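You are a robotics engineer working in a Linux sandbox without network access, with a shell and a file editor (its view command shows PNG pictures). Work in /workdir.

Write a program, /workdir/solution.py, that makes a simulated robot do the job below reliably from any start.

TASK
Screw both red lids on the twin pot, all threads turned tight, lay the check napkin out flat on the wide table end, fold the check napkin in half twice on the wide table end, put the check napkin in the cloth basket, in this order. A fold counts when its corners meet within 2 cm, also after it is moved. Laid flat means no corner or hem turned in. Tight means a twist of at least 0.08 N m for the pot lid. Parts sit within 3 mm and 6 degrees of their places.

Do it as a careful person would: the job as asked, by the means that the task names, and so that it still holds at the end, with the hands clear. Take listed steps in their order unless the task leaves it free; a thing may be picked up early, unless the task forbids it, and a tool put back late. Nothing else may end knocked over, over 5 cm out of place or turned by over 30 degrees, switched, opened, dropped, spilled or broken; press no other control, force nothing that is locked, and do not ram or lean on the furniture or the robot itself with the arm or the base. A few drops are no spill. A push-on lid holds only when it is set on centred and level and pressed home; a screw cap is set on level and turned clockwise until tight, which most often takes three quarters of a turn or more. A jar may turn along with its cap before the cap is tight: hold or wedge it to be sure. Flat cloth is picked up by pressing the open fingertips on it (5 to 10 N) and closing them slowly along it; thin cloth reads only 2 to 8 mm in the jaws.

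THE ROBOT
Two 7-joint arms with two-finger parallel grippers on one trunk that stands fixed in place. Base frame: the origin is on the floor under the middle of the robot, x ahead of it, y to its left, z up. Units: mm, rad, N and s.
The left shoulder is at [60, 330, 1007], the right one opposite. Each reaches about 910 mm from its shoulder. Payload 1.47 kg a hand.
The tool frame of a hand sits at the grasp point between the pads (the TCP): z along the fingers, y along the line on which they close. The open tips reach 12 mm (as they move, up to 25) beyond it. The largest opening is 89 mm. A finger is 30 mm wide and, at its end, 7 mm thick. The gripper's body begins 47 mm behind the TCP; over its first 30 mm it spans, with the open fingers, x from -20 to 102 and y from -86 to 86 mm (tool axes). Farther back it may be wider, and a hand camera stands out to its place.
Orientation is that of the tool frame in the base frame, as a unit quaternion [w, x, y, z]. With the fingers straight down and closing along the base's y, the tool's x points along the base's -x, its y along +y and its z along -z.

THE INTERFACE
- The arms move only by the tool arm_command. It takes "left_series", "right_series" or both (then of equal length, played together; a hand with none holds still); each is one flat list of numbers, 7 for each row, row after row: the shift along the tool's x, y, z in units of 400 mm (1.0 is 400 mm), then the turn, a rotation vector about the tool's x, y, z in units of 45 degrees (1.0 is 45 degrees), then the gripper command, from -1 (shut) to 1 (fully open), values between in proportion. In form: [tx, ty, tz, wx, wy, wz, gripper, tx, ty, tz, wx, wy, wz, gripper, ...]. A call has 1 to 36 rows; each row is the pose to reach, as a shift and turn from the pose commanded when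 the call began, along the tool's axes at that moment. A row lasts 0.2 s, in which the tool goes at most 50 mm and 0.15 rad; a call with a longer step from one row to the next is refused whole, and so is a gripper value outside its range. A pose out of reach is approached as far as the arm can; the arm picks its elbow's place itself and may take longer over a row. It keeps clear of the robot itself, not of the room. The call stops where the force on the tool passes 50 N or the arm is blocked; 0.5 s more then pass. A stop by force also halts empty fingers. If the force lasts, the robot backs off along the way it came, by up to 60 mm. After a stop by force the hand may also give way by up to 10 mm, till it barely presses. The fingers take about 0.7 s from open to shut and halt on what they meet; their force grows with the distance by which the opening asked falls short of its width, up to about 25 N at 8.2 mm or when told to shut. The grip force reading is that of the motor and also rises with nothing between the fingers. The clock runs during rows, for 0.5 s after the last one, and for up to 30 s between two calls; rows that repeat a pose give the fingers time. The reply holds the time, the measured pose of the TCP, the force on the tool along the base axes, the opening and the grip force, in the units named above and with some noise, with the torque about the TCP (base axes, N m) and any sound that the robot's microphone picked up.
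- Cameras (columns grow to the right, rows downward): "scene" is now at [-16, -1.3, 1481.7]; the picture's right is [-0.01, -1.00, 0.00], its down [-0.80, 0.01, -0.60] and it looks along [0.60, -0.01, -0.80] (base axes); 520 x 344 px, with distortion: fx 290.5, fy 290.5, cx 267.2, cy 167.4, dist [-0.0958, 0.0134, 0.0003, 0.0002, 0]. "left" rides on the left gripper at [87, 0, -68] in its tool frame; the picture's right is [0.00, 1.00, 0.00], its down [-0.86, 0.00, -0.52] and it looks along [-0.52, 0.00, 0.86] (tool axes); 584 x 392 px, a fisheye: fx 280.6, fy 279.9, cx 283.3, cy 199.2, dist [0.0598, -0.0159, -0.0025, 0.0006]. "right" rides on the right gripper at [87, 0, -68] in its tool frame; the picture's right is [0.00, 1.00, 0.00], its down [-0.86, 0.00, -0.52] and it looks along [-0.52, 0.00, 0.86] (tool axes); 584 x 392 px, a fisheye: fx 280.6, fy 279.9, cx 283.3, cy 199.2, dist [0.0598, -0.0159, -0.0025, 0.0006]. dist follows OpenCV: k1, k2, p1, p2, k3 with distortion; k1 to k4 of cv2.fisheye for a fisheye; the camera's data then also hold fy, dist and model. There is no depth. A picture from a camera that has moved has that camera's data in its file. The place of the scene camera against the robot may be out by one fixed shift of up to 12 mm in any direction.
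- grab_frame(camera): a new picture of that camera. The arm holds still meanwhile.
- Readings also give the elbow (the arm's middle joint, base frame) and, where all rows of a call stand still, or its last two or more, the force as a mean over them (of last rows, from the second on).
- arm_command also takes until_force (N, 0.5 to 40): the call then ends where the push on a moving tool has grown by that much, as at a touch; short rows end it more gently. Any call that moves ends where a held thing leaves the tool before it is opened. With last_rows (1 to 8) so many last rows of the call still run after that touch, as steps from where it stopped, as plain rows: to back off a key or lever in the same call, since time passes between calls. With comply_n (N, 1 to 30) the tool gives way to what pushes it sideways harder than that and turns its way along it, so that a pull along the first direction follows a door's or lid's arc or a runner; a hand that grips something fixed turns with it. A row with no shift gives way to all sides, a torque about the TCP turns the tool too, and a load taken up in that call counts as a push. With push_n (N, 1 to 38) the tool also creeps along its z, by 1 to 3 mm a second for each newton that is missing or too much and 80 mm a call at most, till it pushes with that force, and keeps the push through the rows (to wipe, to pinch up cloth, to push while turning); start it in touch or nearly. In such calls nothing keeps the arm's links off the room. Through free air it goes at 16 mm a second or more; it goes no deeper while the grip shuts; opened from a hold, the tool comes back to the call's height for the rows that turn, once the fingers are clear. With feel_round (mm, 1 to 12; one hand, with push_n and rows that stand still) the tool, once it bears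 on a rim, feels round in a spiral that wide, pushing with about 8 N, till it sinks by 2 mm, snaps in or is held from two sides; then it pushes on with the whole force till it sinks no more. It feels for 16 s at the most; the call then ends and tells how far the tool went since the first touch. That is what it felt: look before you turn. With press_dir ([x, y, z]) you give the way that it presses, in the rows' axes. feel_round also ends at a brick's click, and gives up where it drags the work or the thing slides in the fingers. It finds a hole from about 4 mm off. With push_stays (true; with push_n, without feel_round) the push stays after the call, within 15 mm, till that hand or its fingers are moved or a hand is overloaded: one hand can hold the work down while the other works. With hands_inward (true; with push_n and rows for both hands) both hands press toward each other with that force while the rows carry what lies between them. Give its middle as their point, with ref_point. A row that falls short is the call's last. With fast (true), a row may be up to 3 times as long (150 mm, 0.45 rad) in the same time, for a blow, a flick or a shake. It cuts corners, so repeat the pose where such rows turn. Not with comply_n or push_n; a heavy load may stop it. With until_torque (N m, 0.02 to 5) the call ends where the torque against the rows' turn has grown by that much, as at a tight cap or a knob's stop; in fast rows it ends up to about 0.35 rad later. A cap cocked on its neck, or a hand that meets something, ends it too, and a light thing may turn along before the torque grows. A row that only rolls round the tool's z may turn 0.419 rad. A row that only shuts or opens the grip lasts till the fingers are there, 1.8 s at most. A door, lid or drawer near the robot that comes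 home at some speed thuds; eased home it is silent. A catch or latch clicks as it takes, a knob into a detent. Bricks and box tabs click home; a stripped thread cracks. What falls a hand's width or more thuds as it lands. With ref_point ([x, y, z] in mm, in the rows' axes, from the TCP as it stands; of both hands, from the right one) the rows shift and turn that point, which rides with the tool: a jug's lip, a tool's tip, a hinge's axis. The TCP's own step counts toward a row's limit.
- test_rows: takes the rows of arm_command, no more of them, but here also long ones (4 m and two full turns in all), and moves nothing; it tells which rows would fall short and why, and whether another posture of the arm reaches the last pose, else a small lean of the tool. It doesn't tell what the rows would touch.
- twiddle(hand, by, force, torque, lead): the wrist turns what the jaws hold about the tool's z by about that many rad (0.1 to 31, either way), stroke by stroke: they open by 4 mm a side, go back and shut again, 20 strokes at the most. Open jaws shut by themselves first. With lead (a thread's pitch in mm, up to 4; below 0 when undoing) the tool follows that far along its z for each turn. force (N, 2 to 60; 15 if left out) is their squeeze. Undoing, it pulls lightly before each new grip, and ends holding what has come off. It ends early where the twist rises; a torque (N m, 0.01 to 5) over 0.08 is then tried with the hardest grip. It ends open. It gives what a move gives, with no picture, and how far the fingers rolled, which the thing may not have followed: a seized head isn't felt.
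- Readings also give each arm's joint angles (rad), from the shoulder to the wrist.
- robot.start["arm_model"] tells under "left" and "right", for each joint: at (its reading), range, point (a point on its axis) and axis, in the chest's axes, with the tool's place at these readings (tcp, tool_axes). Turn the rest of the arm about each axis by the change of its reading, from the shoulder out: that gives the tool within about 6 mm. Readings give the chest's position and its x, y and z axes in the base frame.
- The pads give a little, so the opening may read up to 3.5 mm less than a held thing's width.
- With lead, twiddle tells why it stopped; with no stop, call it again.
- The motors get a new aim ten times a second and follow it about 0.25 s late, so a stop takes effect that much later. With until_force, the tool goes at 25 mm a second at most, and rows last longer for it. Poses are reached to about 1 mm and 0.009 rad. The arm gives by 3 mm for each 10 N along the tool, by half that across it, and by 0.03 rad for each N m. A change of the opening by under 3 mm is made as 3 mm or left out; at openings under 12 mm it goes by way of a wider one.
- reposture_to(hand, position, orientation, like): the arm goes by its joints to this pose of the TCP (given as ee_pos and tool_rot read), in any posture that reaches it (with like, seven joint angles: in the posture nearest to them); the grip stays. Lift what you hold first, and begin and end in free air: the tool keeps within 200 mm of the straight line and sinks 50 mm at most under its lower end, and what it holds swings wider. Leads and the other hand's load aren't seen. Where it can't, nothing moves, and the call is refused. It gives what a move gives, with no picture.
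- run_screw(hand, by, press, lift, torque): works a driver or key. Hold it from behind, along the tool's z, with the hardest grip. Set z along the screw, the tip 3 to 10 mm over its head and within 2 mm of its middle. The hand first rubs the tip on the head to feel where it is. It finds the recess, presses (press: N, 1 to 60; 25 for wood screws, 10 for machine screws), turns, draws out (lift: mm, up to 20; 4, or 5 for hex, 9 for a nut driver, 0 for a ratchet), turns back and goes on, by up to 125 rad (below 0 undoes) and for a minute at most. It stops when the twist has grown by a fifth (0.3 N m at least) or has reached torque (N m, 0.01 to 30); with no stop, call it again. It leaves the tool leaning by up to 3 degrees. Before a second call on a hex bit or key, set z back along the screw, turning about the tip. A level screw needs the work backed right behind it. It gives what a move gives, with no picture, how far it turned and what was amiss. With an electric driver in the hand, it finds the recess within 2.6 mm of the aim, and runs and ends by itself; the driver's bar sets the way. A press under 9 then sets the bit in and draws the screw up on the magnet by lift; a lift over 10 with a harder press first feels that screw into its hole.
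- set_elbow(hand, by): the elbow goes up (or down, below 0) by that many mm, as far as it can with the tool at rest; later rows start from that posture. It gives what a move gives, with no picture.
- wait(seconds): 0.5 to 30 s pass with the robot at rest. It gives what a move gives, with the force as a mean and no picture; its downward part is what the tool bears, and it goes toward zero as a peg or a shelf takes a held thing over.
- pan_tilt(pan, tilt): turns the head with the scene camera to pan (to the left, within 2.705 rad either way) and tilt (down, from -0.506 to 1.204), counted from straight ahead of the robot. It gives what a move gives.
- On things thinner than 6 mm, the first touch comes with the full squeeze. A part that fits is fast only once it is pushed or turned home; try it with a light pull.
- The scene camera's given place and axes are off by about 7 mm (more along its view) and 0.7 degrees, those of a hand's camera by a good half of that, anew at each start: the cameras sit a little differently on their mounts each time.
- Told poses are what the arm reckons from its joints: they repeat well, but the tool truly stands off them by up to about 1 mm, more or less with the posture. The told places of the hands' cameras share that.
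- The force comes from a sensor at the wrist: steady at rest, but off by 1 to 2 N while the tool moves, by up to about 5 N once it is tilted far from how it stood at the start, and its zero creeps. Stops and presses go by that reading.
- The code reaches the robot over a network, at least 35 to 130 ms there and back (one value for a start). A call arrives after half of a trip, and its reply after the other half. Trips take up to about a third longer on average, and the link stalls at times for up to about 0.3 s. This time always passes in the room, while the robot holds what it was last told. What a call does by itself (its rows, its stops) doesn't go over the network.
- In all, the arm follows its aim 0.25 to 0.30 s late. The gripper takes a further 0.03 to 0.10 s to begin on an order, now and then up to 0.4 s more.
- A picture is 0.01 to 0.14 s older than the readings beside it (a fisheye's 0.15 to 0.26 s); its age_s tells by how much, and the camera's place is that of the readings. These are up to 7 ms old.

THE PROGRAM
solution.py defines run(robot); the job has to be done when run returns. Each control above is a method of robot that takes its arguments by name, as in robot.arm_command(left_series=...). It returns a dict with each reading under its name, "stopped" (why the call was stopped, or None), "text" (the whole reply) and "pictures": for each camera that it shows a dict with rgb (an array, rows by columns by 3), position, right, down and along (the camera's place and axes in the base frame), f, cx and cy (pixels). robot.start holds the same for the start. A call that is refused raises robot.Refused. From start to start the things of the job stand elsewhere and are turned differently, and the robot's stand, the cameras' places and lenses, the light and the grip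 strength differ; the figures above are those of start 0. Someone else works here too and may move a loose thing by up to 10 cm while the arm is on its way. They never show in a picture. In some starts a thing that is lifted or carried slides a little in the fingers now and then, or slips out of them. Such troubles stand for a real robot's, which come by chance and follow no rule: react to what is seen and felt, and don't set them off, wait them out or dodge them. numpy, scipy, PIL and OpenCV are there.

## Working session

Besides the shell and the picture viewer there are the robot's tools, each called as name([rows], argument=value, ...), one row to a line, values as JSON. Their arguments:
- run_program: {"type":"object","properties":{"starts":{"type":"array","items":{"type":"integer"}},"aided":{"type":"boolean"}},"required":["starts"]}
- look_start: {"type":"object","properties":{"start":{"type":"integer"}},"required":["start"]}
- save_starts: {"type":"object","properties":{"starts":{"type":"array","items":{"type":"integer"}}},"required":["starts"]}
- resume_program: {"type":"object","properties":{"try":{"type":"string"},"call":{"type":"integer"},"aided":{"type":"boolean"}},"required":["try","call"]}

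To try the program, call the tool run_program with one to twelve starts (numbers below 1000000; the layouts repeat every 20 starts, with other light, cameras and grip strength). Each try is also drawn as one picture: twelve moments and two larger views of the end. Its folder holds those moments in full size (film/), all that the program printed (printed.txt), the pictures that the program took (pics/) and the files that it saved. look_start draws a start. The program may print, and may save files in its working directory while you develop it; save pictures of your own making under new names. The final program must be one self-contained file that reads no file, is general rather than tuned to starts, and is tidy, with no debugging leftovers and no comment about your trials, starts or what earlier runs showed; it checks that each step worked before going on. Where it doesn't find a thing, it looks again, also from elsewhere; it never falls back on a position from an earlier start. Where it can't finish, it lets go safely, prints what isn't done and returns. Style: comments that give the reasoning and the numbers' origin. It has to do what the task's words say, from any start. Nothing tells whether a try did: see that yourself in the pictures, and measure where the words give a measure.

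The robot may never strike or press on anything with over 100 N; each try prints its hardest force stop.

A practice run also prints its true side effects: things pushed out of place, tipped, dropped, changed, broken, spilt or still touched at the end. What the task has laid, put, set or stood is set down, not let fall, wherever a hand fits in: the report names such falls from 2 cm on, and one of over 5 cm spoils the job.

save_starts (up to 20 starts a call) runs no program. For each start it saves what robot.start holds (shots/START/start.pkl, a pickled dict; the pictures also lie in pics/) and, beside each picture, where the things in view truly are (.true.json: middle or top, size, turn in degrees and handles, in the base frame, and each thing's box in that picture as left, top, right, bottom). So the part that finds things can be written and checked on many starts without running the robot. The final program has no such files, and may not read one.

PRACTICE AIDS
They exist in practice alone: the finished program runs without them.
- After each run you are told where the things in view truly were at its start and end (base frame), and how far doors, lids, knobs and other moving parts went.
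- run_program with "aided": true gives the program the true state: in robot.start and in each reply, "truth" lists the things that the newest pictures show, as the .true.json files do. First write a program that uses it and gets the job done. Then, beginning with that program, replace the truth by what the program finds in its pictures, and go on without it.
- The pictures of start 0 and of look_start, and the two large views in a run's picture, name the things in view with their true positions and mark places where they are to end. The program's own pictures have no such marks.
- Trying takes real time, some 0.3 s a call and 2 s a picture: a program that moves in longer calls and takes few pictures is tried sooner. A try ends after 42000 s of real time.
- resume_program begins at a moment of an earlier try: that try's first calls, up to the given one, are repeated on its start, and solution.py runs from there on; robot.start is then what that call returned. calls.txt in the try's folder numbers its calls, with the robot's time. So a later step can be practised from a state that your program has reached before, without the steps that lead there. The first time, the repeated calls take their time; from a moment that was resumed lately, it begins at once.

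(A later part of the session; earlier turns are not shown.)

```bash
cd /workdir && cat src/35_survey.py src/50_napvision.py
```

```text
# ---------------------------------------------------------------- seeing the table

def pale(plan):
    """Cells of the napkin's or the basket's colours: neither red, green, blue nor black."""
    return plan.seen & (np.abs(plan.redness - 0.07) < 0.3) & (plan.blueness < 0.12) & (plan.rgb[..., 1] > 28)


def cloth_mask(plan):
    """The cells that show the napkin; none if it isn't in view."""
    light = pale(plan)
    inner = plan.shrunk(light, 3)
    # The checks swing the blueness by 0.05 to 0.2 (root mean square), the basket's weave by under 0.02.
    swing = plan.mean(plan.blueness, inner, 2) - plan.mean(plan.blueness, inner, 10)
    yellow = inner & (plan.blueness < -0.45) & (swing < -0.04) & (plan.mean(swing ** 2, inner, 10) > 0.06 ** 2)
    if plan.area(yellow) < 300:
        return np.zeros_like(light)
    # The napkin's white and yellow share one tint, and the basket's is 0.09 redder. The blurred
    # border with the table is redder too, so it is taken back in afterward.
    tint = plan.redness + 0.16 * plan.blueness
    own = light & (plan.mean(tint, light, 1.5) < np.median(tint[yellow]) + 0.045)
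    # No part of the napkin is farther than a check and a half from yellow, unlike floor and robot.
    own = plan.opened(own & plan.grown(yellow, 22), 5)
    return ndimage.binary_fill_holes(best_patch(plan.closed(light & plan.grown(own, 3), 4), yellow))


def footprint(plan, mask, height):
    """The outline on the table of an upright thing that high, from its silhouette in a plan."""
    low = cv2.convexHull(plan.xy[mask].astype(np.float32))[:, 0]
    high = plan.view.onto(np.column_stack([low, np.full(len(low), plan.z)]), plan.z + height)
    _, shared = cv2.intersectConvexConvex(low, high.astype(np.float32))
    return (low if shared is None else shared[:, 0]).astype(float)


def basket_cells(plan):
    return pale(plan) & (plan.blueness < -0.22) & ~plan.grown(cloth_mask(plan), 6)


def tray_cells(plan, within):
    green = plan.opened(within & plan.seen & (plan.redness < -0.3) & (plan.blueness < -0.1), 4)
    return green & best_patch(plan.closed(green, 90))    # the pot, 72 wide, splits the tray in two


def depth_in(outline, place):
    """How far inside an outline a place lies; negative outside."""
    return cv2.pointPolygonTest(np.float32(outline), tuple(map(float, place)), True)


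class Layout:
    """What stands where on the table: the tray toward the right hand, the basket toward the left."""

    def __init__(self):
        self.front = None                  # x of the table's front edge
        self.tray = self.basket = None     # footprints
        self.pot = []                      # the middles of its necks

    def survey(self, view, centre, half):
        plan = Plan(view, centre, half, TABLE_Z, 2.0)
        wood = plan.opened(plan.seen & (plan.redness > 0.6), 12)
        if plan.area(wood) < 200 * 200:
            raise Setback("the table is not in view")
        # The lower third of the columns' first wood: fingers or cloth hide the edge in some of them.
        front = float(np.percentile(plan.xy[wood.argmax(0), 0, 0][wood.any(0)], 35))
        top = plan.inside(plan.xy[wood]) & (np.abs(plan.xy[..., 0] - front - TABLE_DEPTH / 2) < TABLE_DEPTH / 2 + 15)
        green = tray_cells(plan, top)
        tan = best_patch(plan.opened(top & basket_cells(plan), 24))
        if plan.area(green) < 70 * 70 or plan.area(tan) < 100 * 100:
            raise Setback("the tray or the basket is not in view")
        self.front = front
        self.tray, self.basket = footprint(plan, green, TRAY_HEIGHT), footprint(plan, tan, BASKET_HEIGHT)

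    @property
    def gap(self):
        return self.basket[:, 1].min() - self.tray[:, 1].max()

    def spot(self, behind, aside=0.0):
        """The place that far behind the front edge and to the left of the gap's middle."""
        return np.array([self.front + behind, self.tray[:, 1].max() + self.gap / 2 + aside])

    def has_room(self, pose):
        """Whether a hand can come down there: on the table, off the walls of tray and basket, off the pot."""
        def box(xs, y, z):
            return np.array([(pose.tip + pose.rotation.apply([xs[i], side * y, z]))[:2]
                             for i, side in ((0, 1), (0, -1), (1, -1), (1, 1))])

        fingers = box((-15, 15), pose.opening / 2 + 9, 0)
        # The knuckles and the camera begin 72 mm up, a little lower than the pot's lids.
        housing = box((-22, 104), pose.opening / 2 + 44, -72)
        depths = np.array([[depth_in(outline, point) for point in fingers] for outline in (self.tray, self.basket)])
        return (fingers[:, 0].min() > self.front - 4 and ((depths.max(1) < -3) | (depths.min(1) > 14)).all()
                and all(depth_in(housing, neck) < -LID_RADIUS - 5 for neck in self.pot))


# ---------------------------------------------------------------- seeing the napkin

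PINCH = 32.0    # opening before a pinch: it gathers a pleat half as high


class Napkin:
    """The napkin's outline as one view shows it."""

    def __init__(self, view, centre, half, height=2.0):
        self.plan = Plan(view, centre, half, TABLE_Z + height)
        self.mask = cloth_mask(self.plan)
        self.area = self.plan.area(self.mask)
        if self.area < 50 * 50:
            raise Setback("the napkin is not in view")
        contour = max(cv2.findContours(self.mask.astype(np.uint8), cv2.RETR_EXTERNAL, cv2.CHAIN_APPROX_NONE)[0], key=len)
        self.outline = self.plan.xy[contour[:, 0, 1], contour[:, 0, 0]]
        self.middle = self.plan.xy[self.mask].mean(0)

    def extreme(self, direction):
        return self.outline[(self.outline @ direction).argmax()]

    def tips(self):
        """The outline's pointed places, sharpest first: a free corner has a quarter of cloth round it."""
        share = self.plan.at(self.plan.mean(self.mask | ~self.plan.seen, np.ones_like(self.mask), 7), self.outline)
        found = []
        for place in self.outline[np.argsort(share)]:
            if all(distance(place, other) > 45 for other in found):
                found.append(place)
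        return found

    def corners(self):
        """Where the outline's four straight sides meet: near left, near right, far right, far left."""
        box = cv2.boxPoints(cv2.minAreaRect(self.outline.astype(np.float32))).astype(float)
        box = box[np.argsort([-bearing(corner - box.mean(0)) % 360 for corner in box])][[2, 1, 0, 3]]
        lines = []
        for start, end, opposite in zip(box, np.roll(box, -1, 0), np.roll(box, -2, 0)):
            along = (self.outline - start) @ (end - start) / distance(start, end) ** 2
            inward = (self.outline - end) @ (opposite - end) / distance(opposite, end) ** 2
            side = self.outline[(np.abs(along - 0.5) < 0.42) & (inward < 0.4)]
            if len(side) < 20:
                return box
            line = cv2.fitLine(side.astype(np.float32), cv2.DIST_HUBER, 1.0, 0.01, 0.01).ravel()
            lines.append([*across(line[:2]), across(line[:2]) @ line[2:]])
        pairs = np.stack([np.roll(lines, 1, 0), lines], 1)
        return np.linalg.solve(pairs[..., :2], pairs[..., 2:])[..., 0]

    def aligned(self, direction):
        """A layer that is 1 where the checks run along and across that direction, -1 where aslant."""
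        plan, inner = self.plan, self.plan.shrunk(self.mask, 3)
        slopes = np.gradient(plan.mean(plan.blueness, inner, 1.5))
        # Four times the angle makes the four sides of a check alike.
        angle = 4 * (np.arctan2(slopes[1], slopes[0]) - np.radians(bearing(direction)))
        cosine, sine = (plan.mean(part(angle), np.hypot(*slopes) ** 2 * inner, 10) for part in (np.cos, np.sin))
        # On flat cloth the slopes agree by 0.3; where they agree by less, the direction counts less.
        return self.mask * cosine / np.maximum(np.hypot(cosine, sine), 0.2)

    def near_hem(self):
        """The ends, by hand, of a long hem that faces the robot and lies on top; or None.

        Behind such a hem the checks run along it all the way, unlike behind a crease or under a flap."""
        best, tips = (0.25, None), self.tips()[:7]
        for left, right in permutations(tips, 2):
            along = unit(left - right)
            if LONG - 80 < distance(left, right) < LONG + 15 and along[1] > 0.65:
                line, out = np.linspace(right, left, 24)[2:-2], across(along)
                # Cloth in front of the line, or a wrong length, speaks against it.
                score = (self.plan.at(self.aligned(along), line - 24 * out).mean()
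                         - 0.5 * self.plan.at(self.mask, line + 35 * out).mean() - abs(distance(left, right) - LONG) / 400)
                best = max(best, (score, {"left": left, "right": right}), key=lambda option: option[0])
        return best[1]

    def misfit(self, size):
        """How the outline differs from a full rectangle of that size (along y, along x).

        Returns by how much the two side hems and the near and far ones are too long, and how
        far the cloth stays from each corner."""
        corners = self.corners()
        sides = np.linalg.norm(corners - np.roll(corners, -1, 0), axis=1) - [*size, *size]
        return sides, np.linalg.norm(self.outline - corners[:, None], axis=2).min(1)

    def pinch_near(self, layout, hand, goal, closings):
        """The pinch nearest to goal, along one of these directions, with both fingertips wholly on cloth."""
        places = goal + np.moveaxis(np.mgrid[-70:71:2, -70:71:2], 0, -1).reshape(-1, 2)
        places = places[np.argsort(np.linalg.norm(places - goal, axis=1))]
        cloth, options = self.plan.shrunk(self.mask, 2), []
        for closing in closings:
            pads = np.array([side * (PINCH / 2 + depth) * closing + width * across(closing) for side in (1, -1)
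                             for depth in (0, FINGER_THICKNESS) for width in np.linspace(-0.5, 0.5, 5) * FINGER_WIDTH])
            fits = places[self.plan.at(cloth, places[:, None] + pads).min(1) > 0.5]
            for place in np.concatenate([fits[:20], fits[20::25]]):
                with suppress(Setback):
                    pose = pinch_pose(layout, hand, place, closing)
                    # A leaning finger holds with its corner only: 3 degrees count as a millimetre.
                    options.append((distance(place, goal) + np.hypot(*pose.lean) / 3, pose))
                    break
        if not options:
            raise Setback("no place to pinch the napkin")
        return min(options, key=lambda option: option[0])[1]


def pinch_pose(layout, hand, place, closing, opening=PINCH, yaw=None):
    """The hand on the table at that place, turned near that yaw or else with its camera to the left.

    Both fingertips must touch, so the hand may lean only about the line on which they close."""
    turn = arm_bearing(hand, place)
    outward = across(closing) * np.sign(across(closing) @ heading(turn))
    first = jaw_yaw(closing, 225 + turn if yaw is None else yaw)
    for yaw in (first, first - 180, first + 180):
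        for lean in range(0, 46, 2):
            pose = Pose(above(place, FINGER_WIDTH / 2 * np.sin(np.radians(lean))), yaw, lean * outward, opening)
            if within_reach(hand, pose):
                if 10 < yaw - turn < 350 and layout.has_room(pose):
                    return pose
                break
    raise Setback("no room or reach for a pinch")
```

```bash
cd /workdir && cat src/60_spread.py
```

```text
# ---------------------------------------------------------------- holding the napkin

AHEAD, LEFTWARD = np.array([1.0, 0.0]), np.array([0.0, 1.0])
ANY_WAY = heading(np.arange(0, 180, 15))
HELD = 0.7          # the jaws read 1.6 or more with cloth between them, and 0 without


def overview(body, layout):
    """The napkin from high over the gap, or from other sides if need be; the layout is renewed too."""
    centre = layout.spot(TABLE_DEPTH / 2 - 15)
    for hand, height, lean in (("right", 420, 20), ("left", 440, 20), ("right", 520, 28)):
        with suppress(Setback):
            view = body.look_at(hand, above(centre, 0), height, lean=lean, alone=True)
            # A napkin that lies on the tray or in the basket may hide them; they then keep their places.
            with suppress(Setback):
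                layout.survey(view, centre, (260, 560))
            return Napkin(view, centre, (250, 520))
    raise Setback("the napkin is nowhere in view")


def close_look(body, hand, place, yaw=180.0, height=230):
    """The napkin round that place, from straight above so that raised cloth isn't seen displaced."""
    return Napkin(body.look_at(hand, above(place, 0), height, yaw, lean=12), place, 170)


def check_held(body, *hands):
    if any(body.opening(hand) < HELD for hand in hands):
        raise Setback("the napkin is not in the fingers")


def touch_down(body, poses):
    """Bring the open fingertips down, ever slower, to just over the cloth."""
    body.move({hand: [leaning(hand, pose.shifted([0, 0, 90])), pose.shifted([0, 0, 22]), pose.shifted([0, 0, 5])]
               for hand, pose in poses.items()}, rows=2)


def pinch(body, poses, force=6):
    """Press the open fingertips on the cloth and close them slowly along it."""
    touch_down(body, poses)
    body.move({hand: [body.pose(hand), replace(body.pose(hand), opening=0)] for hand in poses}, rows=5, push_n=force)
    check_held(body, *poses)


def carried(body, hand, place, height, yaw=None):
    """The hand with its fingertips there, upright or leaning ahead as far as reach demands."""
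    pose = replace(body.pose(hand), tip=above(place, height), lean=(0.0, 0.0))
    return leaning(hand, pose if yaw is None else replace(pose, yaw=yaw), AHEAD)


def carry_both(body, layout, span, stations, yaws=None, aside=0.0, **how):
    """Take both hands, span apart, through stations of (distance behind the front edge, height)."""
    body.move({hand: [carried(body, hand, layout.spot(behind, aside + side * span / 2), height, (yaws or {}).get(hand))
                      for behind, height in stations] for hand, side in SIDE.items()}, **how)
    check_held(body, *SIDE)


def hand_span(body):
    return distance(body.pose("left").tip, body.pose("right").tip)


def stretch(body, layout, behind, height, most):
    """Draw the hands apart till the cloth is taut; returns how far apart they then are."""
    carry_both(body, layout, most, [(behind, height)], step=5, until_force=1.5)
    return hand_span(body)


def let_go(body, *hands, away=(0.0, 0.0)):
    """Open just enough to free the pleat, and rise off it."""
    body.grip(hands, PINCH + 14)
    body.move({hand: [leaning(hand, body.pose(hand).shifted([*away, 60]))] for hand in hands}, step=25)


def part_hands(body, *hands):
    """Hands that stand close move sideways first, or their cameras would meet as they turn."""
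    if hands and hand_span(body) < 260:
        body.move({hand: [leaning(hand, body.pose(hand).shifted([0, 260 / len(hands) * SIDE[hand], 50]))] for hand in hands})


def put_down(body, layout):
    """After a setback: lay what is held on the middle of the table, and clear the hands away."""
    holding = [hand for hand in SIDE if body.asked[hand] == 0 and body.opening(hand) >= HELD]
    empty = [hand for hand in SIDE if hand not in holding]
    if empty:
        let_go(body, *empty)
        part_hands(body, *empty)
        body.park(*empty)
    if holding:
        tips = {hand: body.pose(hand).tip for hand in holding}
        middle = np.mean(list(tips.values()), 0)
        narrow = min(1.0, (layout.gap - 160) / hand_span(body))
        body.move({hand: [carried(body, hand, layout.spot(170) + narrow * (tip - middle)[:2], height)
                          for height in (max(middle[2] - TABLE_Z, 70), 20)] for hand, tip in tips.items()}, step=25)
        let_go(body, *holding)
        part_hands(body, *holding)


# ---------------------------------------------------------------- spreading the napkin

NEAR_HEM = 25.0     # where the spread napkin begins, behind the table's front edge


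def trail(body, layout, holder):
    """Hang the napkin from one hand and lower it sideways, so that its lowest corner lies out free."""
    rise = leaning(holder, body.pose(holder).shifted([0, 0, 120]))
    hanging, grazing, lowered = (
        leaning(holder, Pose(above(layout.spot(100, aside * SIDE[holder]), height), rise.yaw))
        for aside, height in ((-150, DIAGONAL), (-10, DIAGONAL - 65), (230, 270)))
    body.go(holder, rise, hanging, rest=2)
    # The corner first only grazes the table and so bends back; lowered steeply it would tuck under.
    body.go(holder, grazing, lowered, step=30)
    check_held(body, holder)


def take_diagonal(body, layout, tip):
    """From a pinch near that place, end with two opposite corners stretched between the hands."""
    holder = "left" if tip[1] > layout.spot(0)[1] else "right"
    body.park(OTHER[holder])
    napkin = close_look(body, holder, tip)
    tip = min(napkin.tips()[:4], key=lambda place: distance(place, tip))
    pinch(body, {holder: napkin.pinch_near(layout, holder, tip, ANY_WAY)})
    # What hangs lowest is always a corner, and from a corner it is the opposite one.
    for _ in range(3):
        free = OTHER[holder]
        trail(body, layout, holder)
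        napkin = close_look(body, free, layout.spot(100, 40 * SIDE[free]))
        pinch(body, {free: napkin.pinch_near(layout, free, napkin.extreme([0, SIDE[free]]), ANY_WAY)})
        carry_both(body, layout, hand_span(body), [(100, 270)], step=35)
        # The pinches lie up to 40 mm in from the corners; along a hem the span would be under LONG - 20.
        if stretch(body, layout, 100, 270, DIAGONAL) > DIAGONAL - 85:
            return
        body.grip([holder], PINCH)
        body.park(holder)
        holder = free
    raise Setback("found no two opposite corners")


def lay_diagonal(body, layout):
    """Draw the stretched diagonal over the table's front edge, so that the other corners end up flat."""
    # The right hand keeps inside the gap, off the pot; the left may pass over the low basket.
    span = hand_span(body) - 12
    carry_both(body, layout, span, [(-35, 260), (-35, 120), (200, 80)],
               aside=max(0, (span - layout.gap) / 2 + 45), step=28)
    carry_both(body, layout, min(span, layout.gap - 70), [(225, 15)], step=22)
    let_go(body, *SIDE)


def take_hem(body, layout, napkin, ends, behind):
    """Pinch both ends of a long hem and hang the napkin from it, taut, that far behind the front edge."""
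    along = unit(ends["left"] - ends["right"])
    poses = {}
    for hand, end in ends.items():
        # Best is a pleat along the hem; a narrow or distant tip may not allow that.
        square = heading(bearing(across(along)) + np.array([0, -10, 10]))
        for closings in (square, ANY_WAY):
            with suppress(Setback):
                poses[hand] = napkin.pinch_near(layout, hand, end, closings)
                if distance(poses[hand].tip[:2], end) < 40 and np.hypot(*poses[hand].lean) < 25:
                    break
    if len(poses) < 2:
        raise Setback("no place to pinch the hem")
    pinch(body, poses)
    # The hands turn as the hem does, so that the cloth isn't twisted.
    yaws = {hand: pose.yaw + 90 - bearing(along) for hand, pose in poses.items()}
    carry_both(body, layout, hand_span(body) - 10, [(130, 170), (behind, SHORT + 15)], yaws, step=35)
    if stretch(body, layout, behind, SHORT + 15, LONG + 10) < LONG - 110:
        raise Setback("the hands don't hold a long hem")


def lay_ahead(body, layout):
    """Draw the hanging napkin over the table's front edge, which smooths it, and set its hem down."""
    far = NEAR_HEM + SHORT - 15
    carry_both(body, layout, hand_span(body) - 8, [(-25, 225), (far - 35, 40), (far, 8)], step=22)
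    let_go(body, *SIDE, away=(15, 0))


def lay_back(body, layout):
    """Draw the hanging napkin toward the robot and set its hem down by the front edge."""
    carry_both(body, layout, hand_span(body) - 6, [(245, 225), (80, 60), (NEAR_HEM, 24)], step=22)
    let_go(body, *SIDE)


def draw_out(body, layout, napkin, by):
    """Press near the far corners and slide them ahead; the pull undoes what the pinches left."""
    far_right, far_left = napkin.corners()[2:]
    along = unit(far_left - far_right)
    shift = np.array([*-by * across(along), 0])
    ends = {hand: pinch_pose(layout, hand, corner - 70 * SIDE[hand] * along + 24 * across(along) + shift[:2], along, yaw=180)
            for hand, corner in (("left", far_left), ("right", far_right))}
    touch_down(body, {hand: end.shifted(-shift) for hand, end in ends.items()})
    body.move({hand: [body.pose(hand), body.pose(hand).shifted(shift)] for hand in SIDE}, rows=4, step=8, push_n=4)
    body.move({hand: [leaning(hand, body.pose(hand).shifted([0, 0, 50]))] for hand in SIDE}, step=25)


def is_flat(napkin):
    """A hem turned in is a strip of 20 mm or more, and a corner turned in leaves a gap of 15."""
    sides, gaps = napkin.misfit((LONG, SHORT))
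    return napkin.area > 0.97 * LONG * SHORT and np.abs(sides).max() < 12 and gaps.max() < 11


def spread(body, layout):
    """Work from any heap toward a flat napkin, each step chosen by how it lies; returns its view.

    Two opposite corners bring a long hem to the top. Laid ahead from that hem, the napkin shows
    its other long hem, clean; laid back from that one, it lacks only a pull."""
    last = None
    for attempt in range(8):
        try:
            napkin = overview(body, layout)
            if is_flat(napkin):
                return napkin
            ends, share = napkin.near_hem(), napkin.area / (LONG * SHORT)
            before, last = last, None
            if before is lay_back and share > 0.8:
                draw_out(body, layout, napkin, min(50, SHORT + 15 - napkin.misfit((0, 0))[0][1::2].min()))
            elif ends:
                step = lay_back if share > 0.68 else lay_ahead
                take_hem(body, layout, napkin, ends, 290 if step is lay_back else 0)
                step(body, layout)
                last = step
            else:
                take_diagonal(body, layout, napkin.tips()[attempt % 2])
                lay_diagonal(body, layout)
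        except Setback as setback:
            print("spreading:", setback)
            put_down(body, layout)
    raise Setback("the napkin doesn't come to lie flat")
```

```bash
cd /workdir && cat src/70_fold.py src/80_basket.py dev/hook.py dev/c1.py dev/lg2.sh dev/sv.py dev/rb.sh dev/build.sh
```

```text
# ---------------------------------------------------------------- folding

# A pinch raises a crest. Pinched at both ends of its middle line and lifted, the napkin hangs
# doubled with its corners level, and drawn out along the table it lies folded.

DRAG = 55.0    # a lay is this much longer than what hangs


def in_step(poses):
    """The poses, all leant ahead as far as the farthest needs, so that the hands keep their distance."""
    for extra in range(0, 60, 2):
        leant = {hand: replace(pose, lean=np.add(pose.lean, extra * AHEAD)) for hand, pose in poses.items()}
        if all(within_reach(hand, pose) for hand, pose in leant.items()):
            return leant
    raise Setback("out of the arms' reach")


def carry(body, grips, stations, **how):
    """Take the hands from their grips through stations of (level shift, height, further lean)."""
    legs = [in_step({hand: Pose(above(pose.tip[:2] + shift, height), pose.yaw, np.add(pose.lean, lean))
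                     for hand, pose in grips.items()}) for shift, height, lean in stations]
    body.move({hand: [leg[hand] for leg in legs] for hand in grips}, **how)
    check_held(body, *grips)


def leave_crest(body, hands, onward):
    """Let go of the crest and rise; leaving onward tips it over to its own side."""
    body.grip(hands, 16)
    body.move({hand: [leaning(hand, body.pose(hand).shifted([*onward, rise]), AHEAD) for rise in (22, 80)]
               for hand in hands}, step=15)


def lay_doubled(body, grips, depth, start, direction, lean):
    """Lift the crest till the halves hang, that deep, shift it by start and lay it out that way."""
    carry(body, grips, [(0, depth + 12, 0), (start, depth + 8, 0)], step=25, rest=2)
    # Hems that land steeply buckle and tuck under, so they graze the table at 1 in 2 and bend back.
    # In the end they slide, which draws all layers taut.
    carry(body, grips, [(start + share * (depth + DRAG) * direction, height, -share ** 2 * lean * direction)
                        for share, height in ((0.22, depth - 20), (0.43, depth - 52), (0.85, depth / 5), (1, 6 + lean / 5))],
          step=16)
    leave_crest(body, grips, 25 * direction)


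def fold_lengthwise(body, layout, napkin):
    """Fold the flat napkin into a strip that lies along the table's front edge."""
    near_left, near_right, far_right, far_left = napkin.corners()
    ends = {"left": (near_left + far_left) / 2, "right": (near_right + far_right) / 2}
    along = unit(ends["left"] - ends["right"])
    grips = {hand: pinch_pose(layout, hand, end - 22 * SIDE[hand] * along, across(along))
             for hand, end in ends.items()}
    pinch(body, grips)
    start = (layout.front + NEAR_HEM + 15 + SHORT / 2 + DRAG - napkin.middle[0]) * AHEAD
    lay_doubled(body, grips, SHORT / 2, start, across(along), 30)


def fold_crosswise(body, layout, napkin):
    """Fold the strip in half. The hands stand one behind the other, their cameras turned outward."""
    near_left, near_right, far_right, far_left = napkin.corners()
    along, hems = unit(far_left + near_left - far_right - near_right), (far_left + far_right) / 2
    # The sweep stays within the gap and near the robot's middle, where both arms reach.
    middle = layout.spot(0)[1]
    start = np.clip(-130, middle - 175, middle - 95)
    far = "left" if start > -140 else "right"
    near = OTHER[far]
    # A wider, lighter pinch takes the lower layer along too. The near hand leans out of the way.
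    grips = {far: pinch_pose(layout, far, hems + 17 * across(along), along, 42, yaw=180),
             near: Pose(above(hems + (SHORT / 2 - 15) * across(along), 3), jaw_yaw(along, 180 - 180 * SIDE[near]),
                        -12 * across(along), 42)}
    body.move({hand: [leaning(hand, pose.shifted([0, 150 * SIDE[hand], 130]))] for hand, pose in grips.items()})
    pinch(body, grips, force=4)
    lay_doubled(body, grips, LONG / 2, (start - hems[1]) * LEFTWARD, along, 0)
    part_hands(body, *SIDE)


# ---------------------------------------------------------------- the basket

WALL_AND_FINGER = 16.0    # from the outside of the basket's rim to the middle of shut fingers at its wall


def find_basket(body, layout):
    """The basket's middle and its long axis, pointing left, from its rim seen from above."""
    guess = layout.basket.mean(0)
    plan = Plan(body.look_at("left", above(guess, BASKET_HEIGHT), 330, lean=15), guess, (190, 250), TABLE_Z + BASKET_HEIGHT)
    tan = basket_cells(plan) & (plan.xy[..., 0] > layout.front - 10)
    tan = best_patch(plan.opened(ndimage.binary_fill_holes(tan), 40))
    if plan.area(tan) < 0.8 * BASKET_SIZE.prod():
        raise Setback("the basket is not in full view")
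    box = cv2.boxPoints(cv2.minAreaRect(plan.xy[tan].astype(np.float32))).astype(float)
    axis = unit(max(box[1] - box[0], box[2] - box[1], key=np.linalg.norm))
    return box.mean(0), axis * np.sign(axis[1])


def make_room(body, layout):
    """Draw the basket aside by its far wall if the gap is too narrow for the spread napkin."""
    by = min(LONG + 45 - layout.gap, 40)    # the basket may be 50 mm out of place
    if by > 10:
        middle, axis = find_basket(body, layout)
        wall = middle + (BASKET_SIZE[0] / 2 - WALL_AND_FINGER) * axis
        inside = Pose(above(wall - 15 * axis, 18), jaw_yaw(axis, 180))
        body.go("left", inside.shifted([0, 0, 60]), inside, step=25)
        pulled = replace(inside, tip=above(wall + by * LEFTWARD, 18))
        body.go("left", pulled, step=6)
        body.go("left", pulled.shifted([0, -10, 0]), pulled.shifted([0, -10, 70]), step=25)


def put_in_basket(body, layout, napkin):
    """Take the folded napkin by the middle of its crest and draw it over the rim into the basket.

    Kept low, the layers lie on each other all the way; hanging free, they would slip apart."""
    middle, axis = find_basket(body, layout)
    near_left, near_right, far_right, far_left = napkin.corners()
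    onward = unit(near_left + far_left - near_right - far_right)
    grip = pinch_pose(layout, "left", (near_left + far_left) / 2 - 14 * onward, onward, 44, yaw=180)
    pinch(body, {"left": grip}, force=3)
    wall = middle - 126 * axis - grip.tip[:2]
    held = {"left": replace(grip, yaw=jaw_yaw(axis, 180), lean=(0.0, 0.0))}
    carry(body, held, [(wall + travel * axis, height, 0)
                       for travel, height in ((-35, 62), (90, 62), (180, 35), (222, 13))], step=16)
    leave_crest(body, ["left"], 8 * axis)

# ======== DEV HOOK (not part of the final program)
import pickle, time as _time
np.set_printoptions(suppress=True, linewidth=220, precision=1)
_LOG=[]; _N=[0]; _T0=_time.time()
def log(*a):
    if not _LOG: _LOG.append(open('log.txt','w'))
    _print(*a,file=_LOG[0],flush=True)
_print=print
def print(*a): _print(*a); log('PRINT',*a)
def truth(b,name): return [t for t in b.readings.get('truth') or [] if t['name']==name]
def tline(b):
    if not b.readings.get('truth'): return ''
    if getattr(b,'stage','lids')=='lids':
        return ' | '+' '.join(f"{t['name'][-3:]}{[int(v) for v in t['centre']]}{t['yaw']:.0f}/{t['tilt']}".replace(' ','') for t in b.readings['truth'] if 'pot' in t['name'] and 'tray' not in t['name'])
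    t=truth(b,'check napkin')
    return f" | {np.array(t[0]['own_corners']).astype(int).tolist()} top{t[0]['top_z']:.0f} o{t[0]['lies_open']}".replace(', ',',') if t else ''
_send=Body.send
def send(b,series,options):
    r=_send(b,series,options); _N[0]+=1; s=f"#{_N[0]} t={b.readings['clock']:.1f} "
    for h in series:
        p=b.pose(h); g=series[h][-1]
        s+=f"{h[0].upper()}{np.round(p.tip-[0,0,720]).astype(int).tolist()} y{p.yaw:.0f} l{np.round(p.lean).astype(int).tolist()} e{distance(p.tip,g.tip):.1f} op{b.opening(h)} F{b.force(h).tolist()} tz{b.twist(h)} j3={b.readings[h+'_joint angles'][2]:.1f} ".replace(', ',',')
    snd=[l for l in b.readings['text'].split('\n') if 'sound' in l or 'heard' in l or 'short' in l]
    log(s,options or '',('ASKED' if 'asked' in r else r[:200]) if r else '',snd or '',tline(b).strip()); return r
Body.send=send
_pic=Body.picture
def picture(b,camera):
    r=b.robot.grab_frame(camera=camera); _N[0]+=1
    if 'truth' in r: b.readings['truth']=r['truth']
    p=r['pictures'][camera]
    pickle.dump({'pic':p,'readings':{k:v for k,v in b.readings.items() if k not in('pictures','arm_model')},'mount':b.mount,'camera':camera},open(f'v{_N[0]:03d}_{camera}.pkl','wb'))
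    log(f'#{_N[0]} pic',camera); return p
Body.picture=picture
_init=Body.__init__
def init(b,robot):
    _init(b,robot)
    if not hasattr(robot,'_w'):
        robot._w=1; f=robot.reposture_to
        def g(**k):
            _N[0]+=1; h=k['hand']
            try: r=f(**k)
            except robot.Refused as e: log(f'#{_N[0]} reposture REFUSED',e); raise
            log(f'#{_N[0]} t={r["clock"]:.1f} reposture',h,b.readings[h+'_joint angles'],r[h+'_joint angles'],r['stopped'] or ''); return r
        robot.reposture_to=g
    for h in SIDE:
        if b.readings[h+'_finger_force']>8: b.asked[h]=0 if b.opening(h)<20 else 45
Body.__init__=init

def start(robot):
    b=Body(robot); b.stage='nap'; L=Layout()
    if robot.start['clock']<0.1:
        b.park('left','right'); robot.pan_tilt(pan=0,tilt=0.92); _N[0]+=1
        L.survey(View(b.picture('scene')),(620,0),(380,850))
        for p in truth(b,'twin pot'): L.pot=[np.array(p['centre'][:2])+s*41*heading(p['yaw']) for s in (1,-1)]
    else:
        L.front,L.tray,L.basket,*pot=map(np.array,STATE['L']); L.pot=list(pot[0]) if pot else []
        b.mount={h:np.array(m) for h,m in STATE['mount'].items()}; b.mount_fit={h:1 for h in SIDE}
    return b,L
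def keep(b,L): pickle.dump({'L':(L.front,L.tray.round(1).tolist(),L.basket.round(1).tolist(),np.round(L.pot,1).tolist()),'mount':{h:m.tolist() for h,m in b.mount.items()}},open('state.pkl','wb'))
def report(n):
    s,g=n.misfit((0,0)); log('SEEN',n.corners().round().astype(int).tolist(),'sides',s.round().astype(int).tolist(),'gaps',g.round().astype(int).tolist(),'area',round(n.area/LONG/SHORT,3))
_ov=overview
def overview(b,L):
    n=_ov(b,L); keep(b,L); log('gap',round(L.gap),L.spot(0).round()); report(n); return n
def _named(f):
    def g(*a,**k):
        log('>>',f.__name__); return f(*a,**k)
    return g
for _k in 'take_diagonal lay_diagonal take_hem lay_ahead lay_back draw_out put_down fold_lengthwise fold_crosswise put_in_basket make_room'.split(): globals()[_k]=_named(globals()[_k])
def spreadof(b):
    t=truth(b,'check napkin')
    if t:
        c=np.array(t[0]['own_corners']); return np.linalg.norm(c[:,None]-c,axis=2).round(1)[np.triu_indices(4,1)].tolist()
_le=lid_edge
def lid_edge(v,p):
    r=_le(v,p); log('edge',round(r,1)); return r
_hi=home_in
def home_in(*a):
    r=_hi(*a); log('home',np.round(r,1)); return r
def run(robot):
    b,L=start(robot)
    try:
        overview(b,L); make_room(b,L)
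        n=spread(b,L); print('flat',b.readings['clock'],truth(b,'check napkin')[0]['lies_open'])
        fold_lengthwise(b,L,n); n=overview(b,L); print('fold1',spreadof(b))
        fold_crosswise(b,L,n); n=overview(b,L); print('fold2',spreadof(b)); b.park('right')
        put_in_basket(b,L,n); b.look_at('left',above(L.basket.mean(0),0),300,lean=15); print('basket',spreadof(b))
    except Setback as e: print('SETBACK',e)
    print(b.readings['clock'],round(_time.time()-_T0))
#!/bin/bash
# lg2.sh RUN [from [to]]: very compact log
sed -n "${2:-1},${3:-\$}p" /workdir/runs/$1/log.txt | grep -v " pic \|reposture" | sed 's/ tz[-0-9.]*//g; s/ F\[[^]]*\]//g; s/ j3=[-0-9.]*//g; s/ l\[0,0\]//g; s/ e[0-5]\.[0-9]//g; s/ t=[0-9.]*//; s/{[^}]*}//; s/ top[0-9]*//; s/  */ /g' | awk '{ i=index($0,"|"); if(i){ t=substr($0,i); if(t==last) $0=substr($0,1,i-1); last=t }; print }' | cut -c1-200
import sys
exec(open('/workdir/dev/t.py').read())
# sv.py cols scale files: plan views of the napkin with true corners
ims=[]
for f in sys.argv[3:]:
    v=view_of(f); t=tr(v,'check napkin'); sc=float(sys.argv[2])
    if v.d['camera']=='scene': im=cv2.resize(v.rgb[:260,100:440,::-1],None,fx=1.6*sc,fy=1.6*sc)
    else:
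        c=np.array(t[0]['own_corners']) if t else []; p=Plan(v,t[0]['centre'] if t else v.place,(170,260),722,1/sc); im=np.ascontiguousarray(show(p,None,c,1))
        for k,q in enumerate(c): cv2.putText(im,str(k),tuple((np.array(im.shape[1::-1])-p.index(q[:2])[::-1]+3).astype(int).tolist()),0,0.45,(255,255,0))
    im=np.ascontiguousarray(im); cv2.putText(im,f[5:],(3,12),0,0.4,(255,255,0)); ims.append(im)
grid(ims,int(sys.argv[1]))
#!/bin/bash
# rb.sh RUNDIR dev/x.py : build for a resume of that run
cd /workdir; python3 -c "
import pickle,numpy as np; s=pickle.load(open('$1/state.pkl','rb')); print('STATE='+repr({'L':(float(s['L'][0]),*[np.round(x,1).tolist() for x in s['L'][1:]]),'mount':{h:np.array(m).tolist() for h,m in s['mount'].items()}}))" > /tmp/state.py; shift; dev/build.sh dev/hook.py /tmp/state.py "$@"
#!/bin/bash
cd /workdir; cat src/*.py "$@" > solution.py; python3 -m py_compile solution.py && rm -rf __pycache__
```

```bash
cd /workdir && cat src/45_lids.py && cat dev/t.py dev/raw.py && ls runs | tail -20 && ls runs/034_start45 | head -80 | tr '\n' ' ' && cat start0/pics/*.true.json 2>/dev/null | head -50; ls shots | head -30
```

```text
# ---------------------------------------------------------------- screwing the lids on

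LID_HAND = "right"
HOVER = RIM_Z + 17     # fingertips and a held lid pass over the pot and a lid on it
SEATED = RIM_Z - 7     # a lid's lower edge where its thread takes; a turn then draws it 3.3 mm down
PUSH = 9               # N; the pot's friction on the tray then holds some 0.4 N m
TIGHT = 0.17           # N m, over twice what is asked; a running thread takes 0.03


def look_aside(body, place, pose, offset):
    """A view of that place, hovering so far aside that neither fingers nor a held lid hide it.

    Lids and necks are seen at the same yaw and slant, so the camera's errors cancel between them."""
    body.go(LID_HAND, replace(pose, tip=np.array([*place + offset * heading(pose.yaw), HOVER])), step=30, rest=2)
    return body.look(LID_HAND)


def home_in(body, place, pose, offset, find):
    """The exact place of what find sees nearest to that place, following it if it has been moved."""
    for _ in range(3):
        found = find(look_aside(body, place, pose, offset), place)
        if not found:
            break
        nearest = min(found, key=lambda thing: distance(thing[:2], place))
        if distance(nearest[:2], place) < 6:
            return nearest
        place = nearest[:2]
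    raise Setback("a lid or a neck is not where it was seen")


def grip_lid(body, place, yaw, bottom, doubt):
    """Take hold of the lid near that place whose lower edge is about on the level bottom."""
    pose = Pose(np.zeros(3), yaw, opening=LID_OPENING)
    *lid, top = home_in(body, place, pose, 35, lambda view, near: find_lids(view, near, 70, bottom + LID_HEIGHT, doubt))
    body.go(LID_HAND, replace(pose, tip=np.array([*lid, HOVER])), rest=1)
    if body.go(LID_HAND, replace(pose, tip=np.array([*lid, top - LID_HEIGHT + LID_GRIP])), step=5, until_force=8):
        raise Setback("a finger landed on something")
    body.grip([LID_HAND], 0)
    if abs(body.opening(LID_HAND) - 2 * LID_RADIUS) > 4:
        raise Setback("the lid is not in the fingers")


def leave_lid(body):
    body.grip([LID_HAND], max(LID_OPENING - 4, body.opening(LID_HAND)), rest=1)
    pose = body.pose(LID_HAND)
    body.go(LID_HAND, replace(pose, tip=np.array([*pose.tip[:2], max(HOVER, pose.tip[2])])), step=25)


def set_back(body, place):
    """Set the held lid down on the tray, where it comes to lie level again."""
    pose = body.pose(LID_HAND)
    body.go(LID_HAND, *(replace(pose, tip=np.array([*spot, HOVER])) for spot in (pose.tip[:2], place)), step=20)
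    body.go(LID_HAND, replace(pose, tip=above(place, TRAY_FLOOR - 1)), step=5, until_force=4)


def turn(body, by, pace=10, **how):
    """Turn the lid clockwise, pace degrees a row, while pressing it down."""
    pose = body.pose(LID_HAND)
    return body.go(LID_HAND, replace(pose, yaw=pose.yaw - by), rows=int(np.ceil(abs(by) / pace)), **{"push_n": PUSH, **how})


def seated(body):
    return body.pose(LID_HAND).tip[2] - LID_GRIP < SEATED + 2.5


def start_thread(body):
    """With the lid touching the neck, see that it drops over the rim and runs freely."""
    if not seated(body):
        turn(body, -30, push_n=5)
    if not seated(body):
        body.go(LID_HAND, body.pose(LID_HAND), rows=4, push_n=8, feel_round=6)
    yaw = body.pose(LID_HAND).yaw
    if not seated(body) or turn(body, 90, until_torque=0.1):
        turn(body, body.pose(LID_HAND).yaw - yaw - 20, push_n=3)
        raise Setback("the lid doesn't take the thread")


def fetch_lid(body, tray, lid, neck):
    """Bring a loose lid onto an open neck and start its thread; failing that, set it back on the tray."""
    grip_lid(body, lid, tray.grip_yaw(lid), TABLE_Z + tray.floor(lid), doubt=6)
    pose = body.pose(LID_HAND)
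    pose = Pose(pose.tip, pose.yaw)
    try:
        body.go(LID_HAND, replace(pose, tip=np.array([*pose.tip[:2], HOVER])), step=20)
        neck = home_in(body, neck, pose, 52, lambda view, near: find_necks(view, near, 150))
        if abs(lid_edge(look_aside(body, neck, pose, 0), body.pose(LID_HAND))) > 2.5:
            raise Setback("the lid has slid in the fingers")
        body.go(LID_HAND, replace(pose, tip=np.array([*neck, SEATED - 3])), step=3, until_force=4)
        start_thread(body)
    except Setback:
        if abs(body.opening(LID_HAND) - 2 * LID_RADIUS) < 8:
            set_back(body, tray.free_place(lid))
        raise


def wrist_room(body):
    """How many degrees the wrist can still turn clockwise, of the 335 it has."""
    pose = body.pose(LID_HAND)
    return pose.yaw - arm_bearing(LID_HAND, pose.tip) - 10


def regrip(body):
    """Take the lid anew with the wrist wound back."""
    held = body.pose(LID_HAND)
    # The push has bent the arm; it is eased first, or the open fingers would sink.
    body.go(LID_HAND, held.shifted([0, 0, 4]), replace(held.shifted([0, 0, 6]), opening=LID_OPENING - 4), rest=2)
    body.go(LID_HAND, Pose(held.tip, held.yaw, opening=LID_OPENING - 4))
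    body.go(LID_HAND, replace(body.pose(LID_HAND), yaw=held.yaw + 240))
    body.grip([LID_HAND], 0)


def tighten(body):
    """Turn the held lid till the wrist feels it tight; the thread has about one turn."""
    for _ in range(5):
        if wrist_room(body) < 90:
            regrip(body)
        if turn(body, wrist_room(body) - 48, until_torque=0.05):
            # The seat takes 0.005 N m more for each degree, and then comes a hard stop.
            for _ in range(16):
                turn(body, 3, 1.5)
                if body.twist(LID_HAND) >= TIGHT:
                    if not seated(body):
                        raise Setback("the lid is cocked")
                    return
    raise Setback("the lid doesn't get tight")


def see_tray(body, layout, attempt):
    """The tray from above; from another side and from higher up on later attempts."""
    centre = layout.tray.mean(0)
    yaw, height = ((LID_YAW, 280), (180, 330), (100, 300))[attempt % 3]
    return Tray(body.look_at(LID_HAND, above(centre, 30), height, yaw, lean=8), centre, layout)


def screw_lids(body, layout):
    """Go on till both necks show a lid that has been felt tight."""
    tight, setbacks = [], 0
    while setbacks < 8:
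        try:
            tray = see_tray(body, layout, setbacks)
            layout.tray, layout.pot = tray.outline, tray.open + tray.capped
            loose = [lid for lid in tray.capped if all(distance(lid, done) > 15 for done in tight)]
            if loose:
                grip_lid(body, loose[0], LID_YAW, SEATED, doubt=0)
            elif not tray.open:
                return
            elif tray.lids:
                # Each lid goes on the neck on its own side of the tray.
                fetch_lid(body, tray, *(min(places, key=lambda place: place[1]) for places in (tray.lids, tray.open)))
            else:
                raise Setback("a lid is not in view")
            tighten(body)
            tight.append(body.pose(LID_HAND).tip[:2])
        except Setback as setback:
            print("lids:", setback)
            setbacks += 1
        leave_lid(body)
    raise Setback("too many setbacks")
import glob,json,pickle,time
for _f in sorted(glob.glob('/workdir/src/*.py')): exec(compile(open(_f).read(),_f,'exec'))
np.set_printoptions(suppress=True, linewidth=200, precision=2)
def pic(png):
    p=json.load(open(png[:-4]+'.json')); p['rgb']=cv2.imread(png)[...,::-1].copy(); return p
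def hv(p,err,tcp=None):
    v=View(p); R=v.axes.T@MOUNT_AXES; t=mounted_view(p,err)
    tcp=v.place-R@MOUNT_PLACE if tcp is None else np.array(tcp)
    return View(p,tcp+R@t.place,t.axes@R.T)
def show(plan,mask=None,pts=(),scale=1):
    im=np.clip(plan.rgb,0,255).astype(np.uint8).copy(); im[~plan.seen]//=3
    if mask is not None:
        cs,_=cv2.findContours(mask.astype(np.uint8),cv2.RETR_LIST,cv2.CHAIN_APPROX_NONE); cv2.drawContours(im,cs,-1,(0,255,255),1)
    for p in pts: cv2.circle(im,tuple(np.round(plan.index(p[:2])[::-1]).astype(int)),2,(0,0,255),-1)
    im=im[::-1,::-1,::-1]
    return cv2.resize(im,None,fx=scale,fy=scale,interpolation=cv2.INTER_AREA)
class FakeRobot:
    def __init__(s,r): s.start=r
_MC={}
def view_of(f,mount=None):
    d=pickle.load(open(f,'rb')); b=Body(FakeRobot({**d['readings'],'pictures':{}})); b.mount=dict(d['mount']) if mount is None else {h:mount for h in SIDE}
    b.mount_fit={h:1 for h in SIDE}; b.picture=lambda c:d['pic']; h=d['camera']
    if h!='scene' and not b.mount[h].any():
        k=f.rsplit('/',1)[0]+f'/pics/000_{h}.png'
        if k not in _MC: _MC[k]=mount_error(pic(k),88.8)[0]
        b.mount[h]=_MC[k]
    v=View(d['pic']) if h=='scene' else b.look(h); v.d=d; v.b=b; return v
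def grid(ims,cols,out='/tmp/m.png'):
    H=max(i.shape[0] for i in ims); W=max(i.shape[1] for i in ims)
    M=np.zeros((H*((len(ims)+cols-1)//cols),W*cols,3),np.uint8)
    for k,i in enumerate(ims): M[k//cols*H:k//cols*H+i.shape[0],k%cols*W:k%cols*W+i.shape[1]]=i
    cv2.imwrite(out,M)
def tr(v,name): return [t for t in v.d['readings'].get('truth') or [] if t['name']==name]
import sys
exec(open('/workdir/dev/t.py').read())
# raw.py cols scale pkls: raw pictures with true corners
ims=[]
for f in sys.argv[3:]:
    v=view_of(f); t=tr(v,'check napkin'); sc=float(sys.argv[2]); im=np.ascontiguousarray(v.rgb[...,::-1])
    if t:
        for k,c in enumerate(t[0]['own_corners']):
            p=tuple(np.clip(v.project(c),-999,999).astype(int).tolist()); cv2.circle(im,p,3,(255,0,0),-1); cv2.putText(im,str(k),(p[0]+4,p[1]),0,0.5,(255,255,0))
    im=cv2.resize(im,None,fx=sc,fy=sc,interpolation=cv2.INTER_AREA); cv2.putText(im,f[9:],(3,12),0,0.4,(255,255,0)); ims.append(im)
grid(ims,int(sys.argv[1]))
019_start9
020_start9
021_start9
022_start9
023_start9
024_start9
025_start9
026_start9
027_start9
028_start9
029_start9
030_start9
031_start9
032_start9
033_start101
033_start116
033_start138
034_start41
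034_start42
034_start45
calls.txt film film.png log.txt pics printed.txt solution.py state.pkl v003_scene.pkl v005_right.pkl v008_right.pkl v010_right.pkl v016_left.pkl v026_right.pkl v036_left.pkl v050_right.pkl v053_right.pkl v059_left.pkl v069_right.pkl v078_right.pkl v087_right.pkl v096_right.pkl v101_right.pkl v104_left.pkl v111_right.pkl 0
1
10
11
12
13
14
15
16
17
18
19
2
3
4
5
6
7
8
9
```

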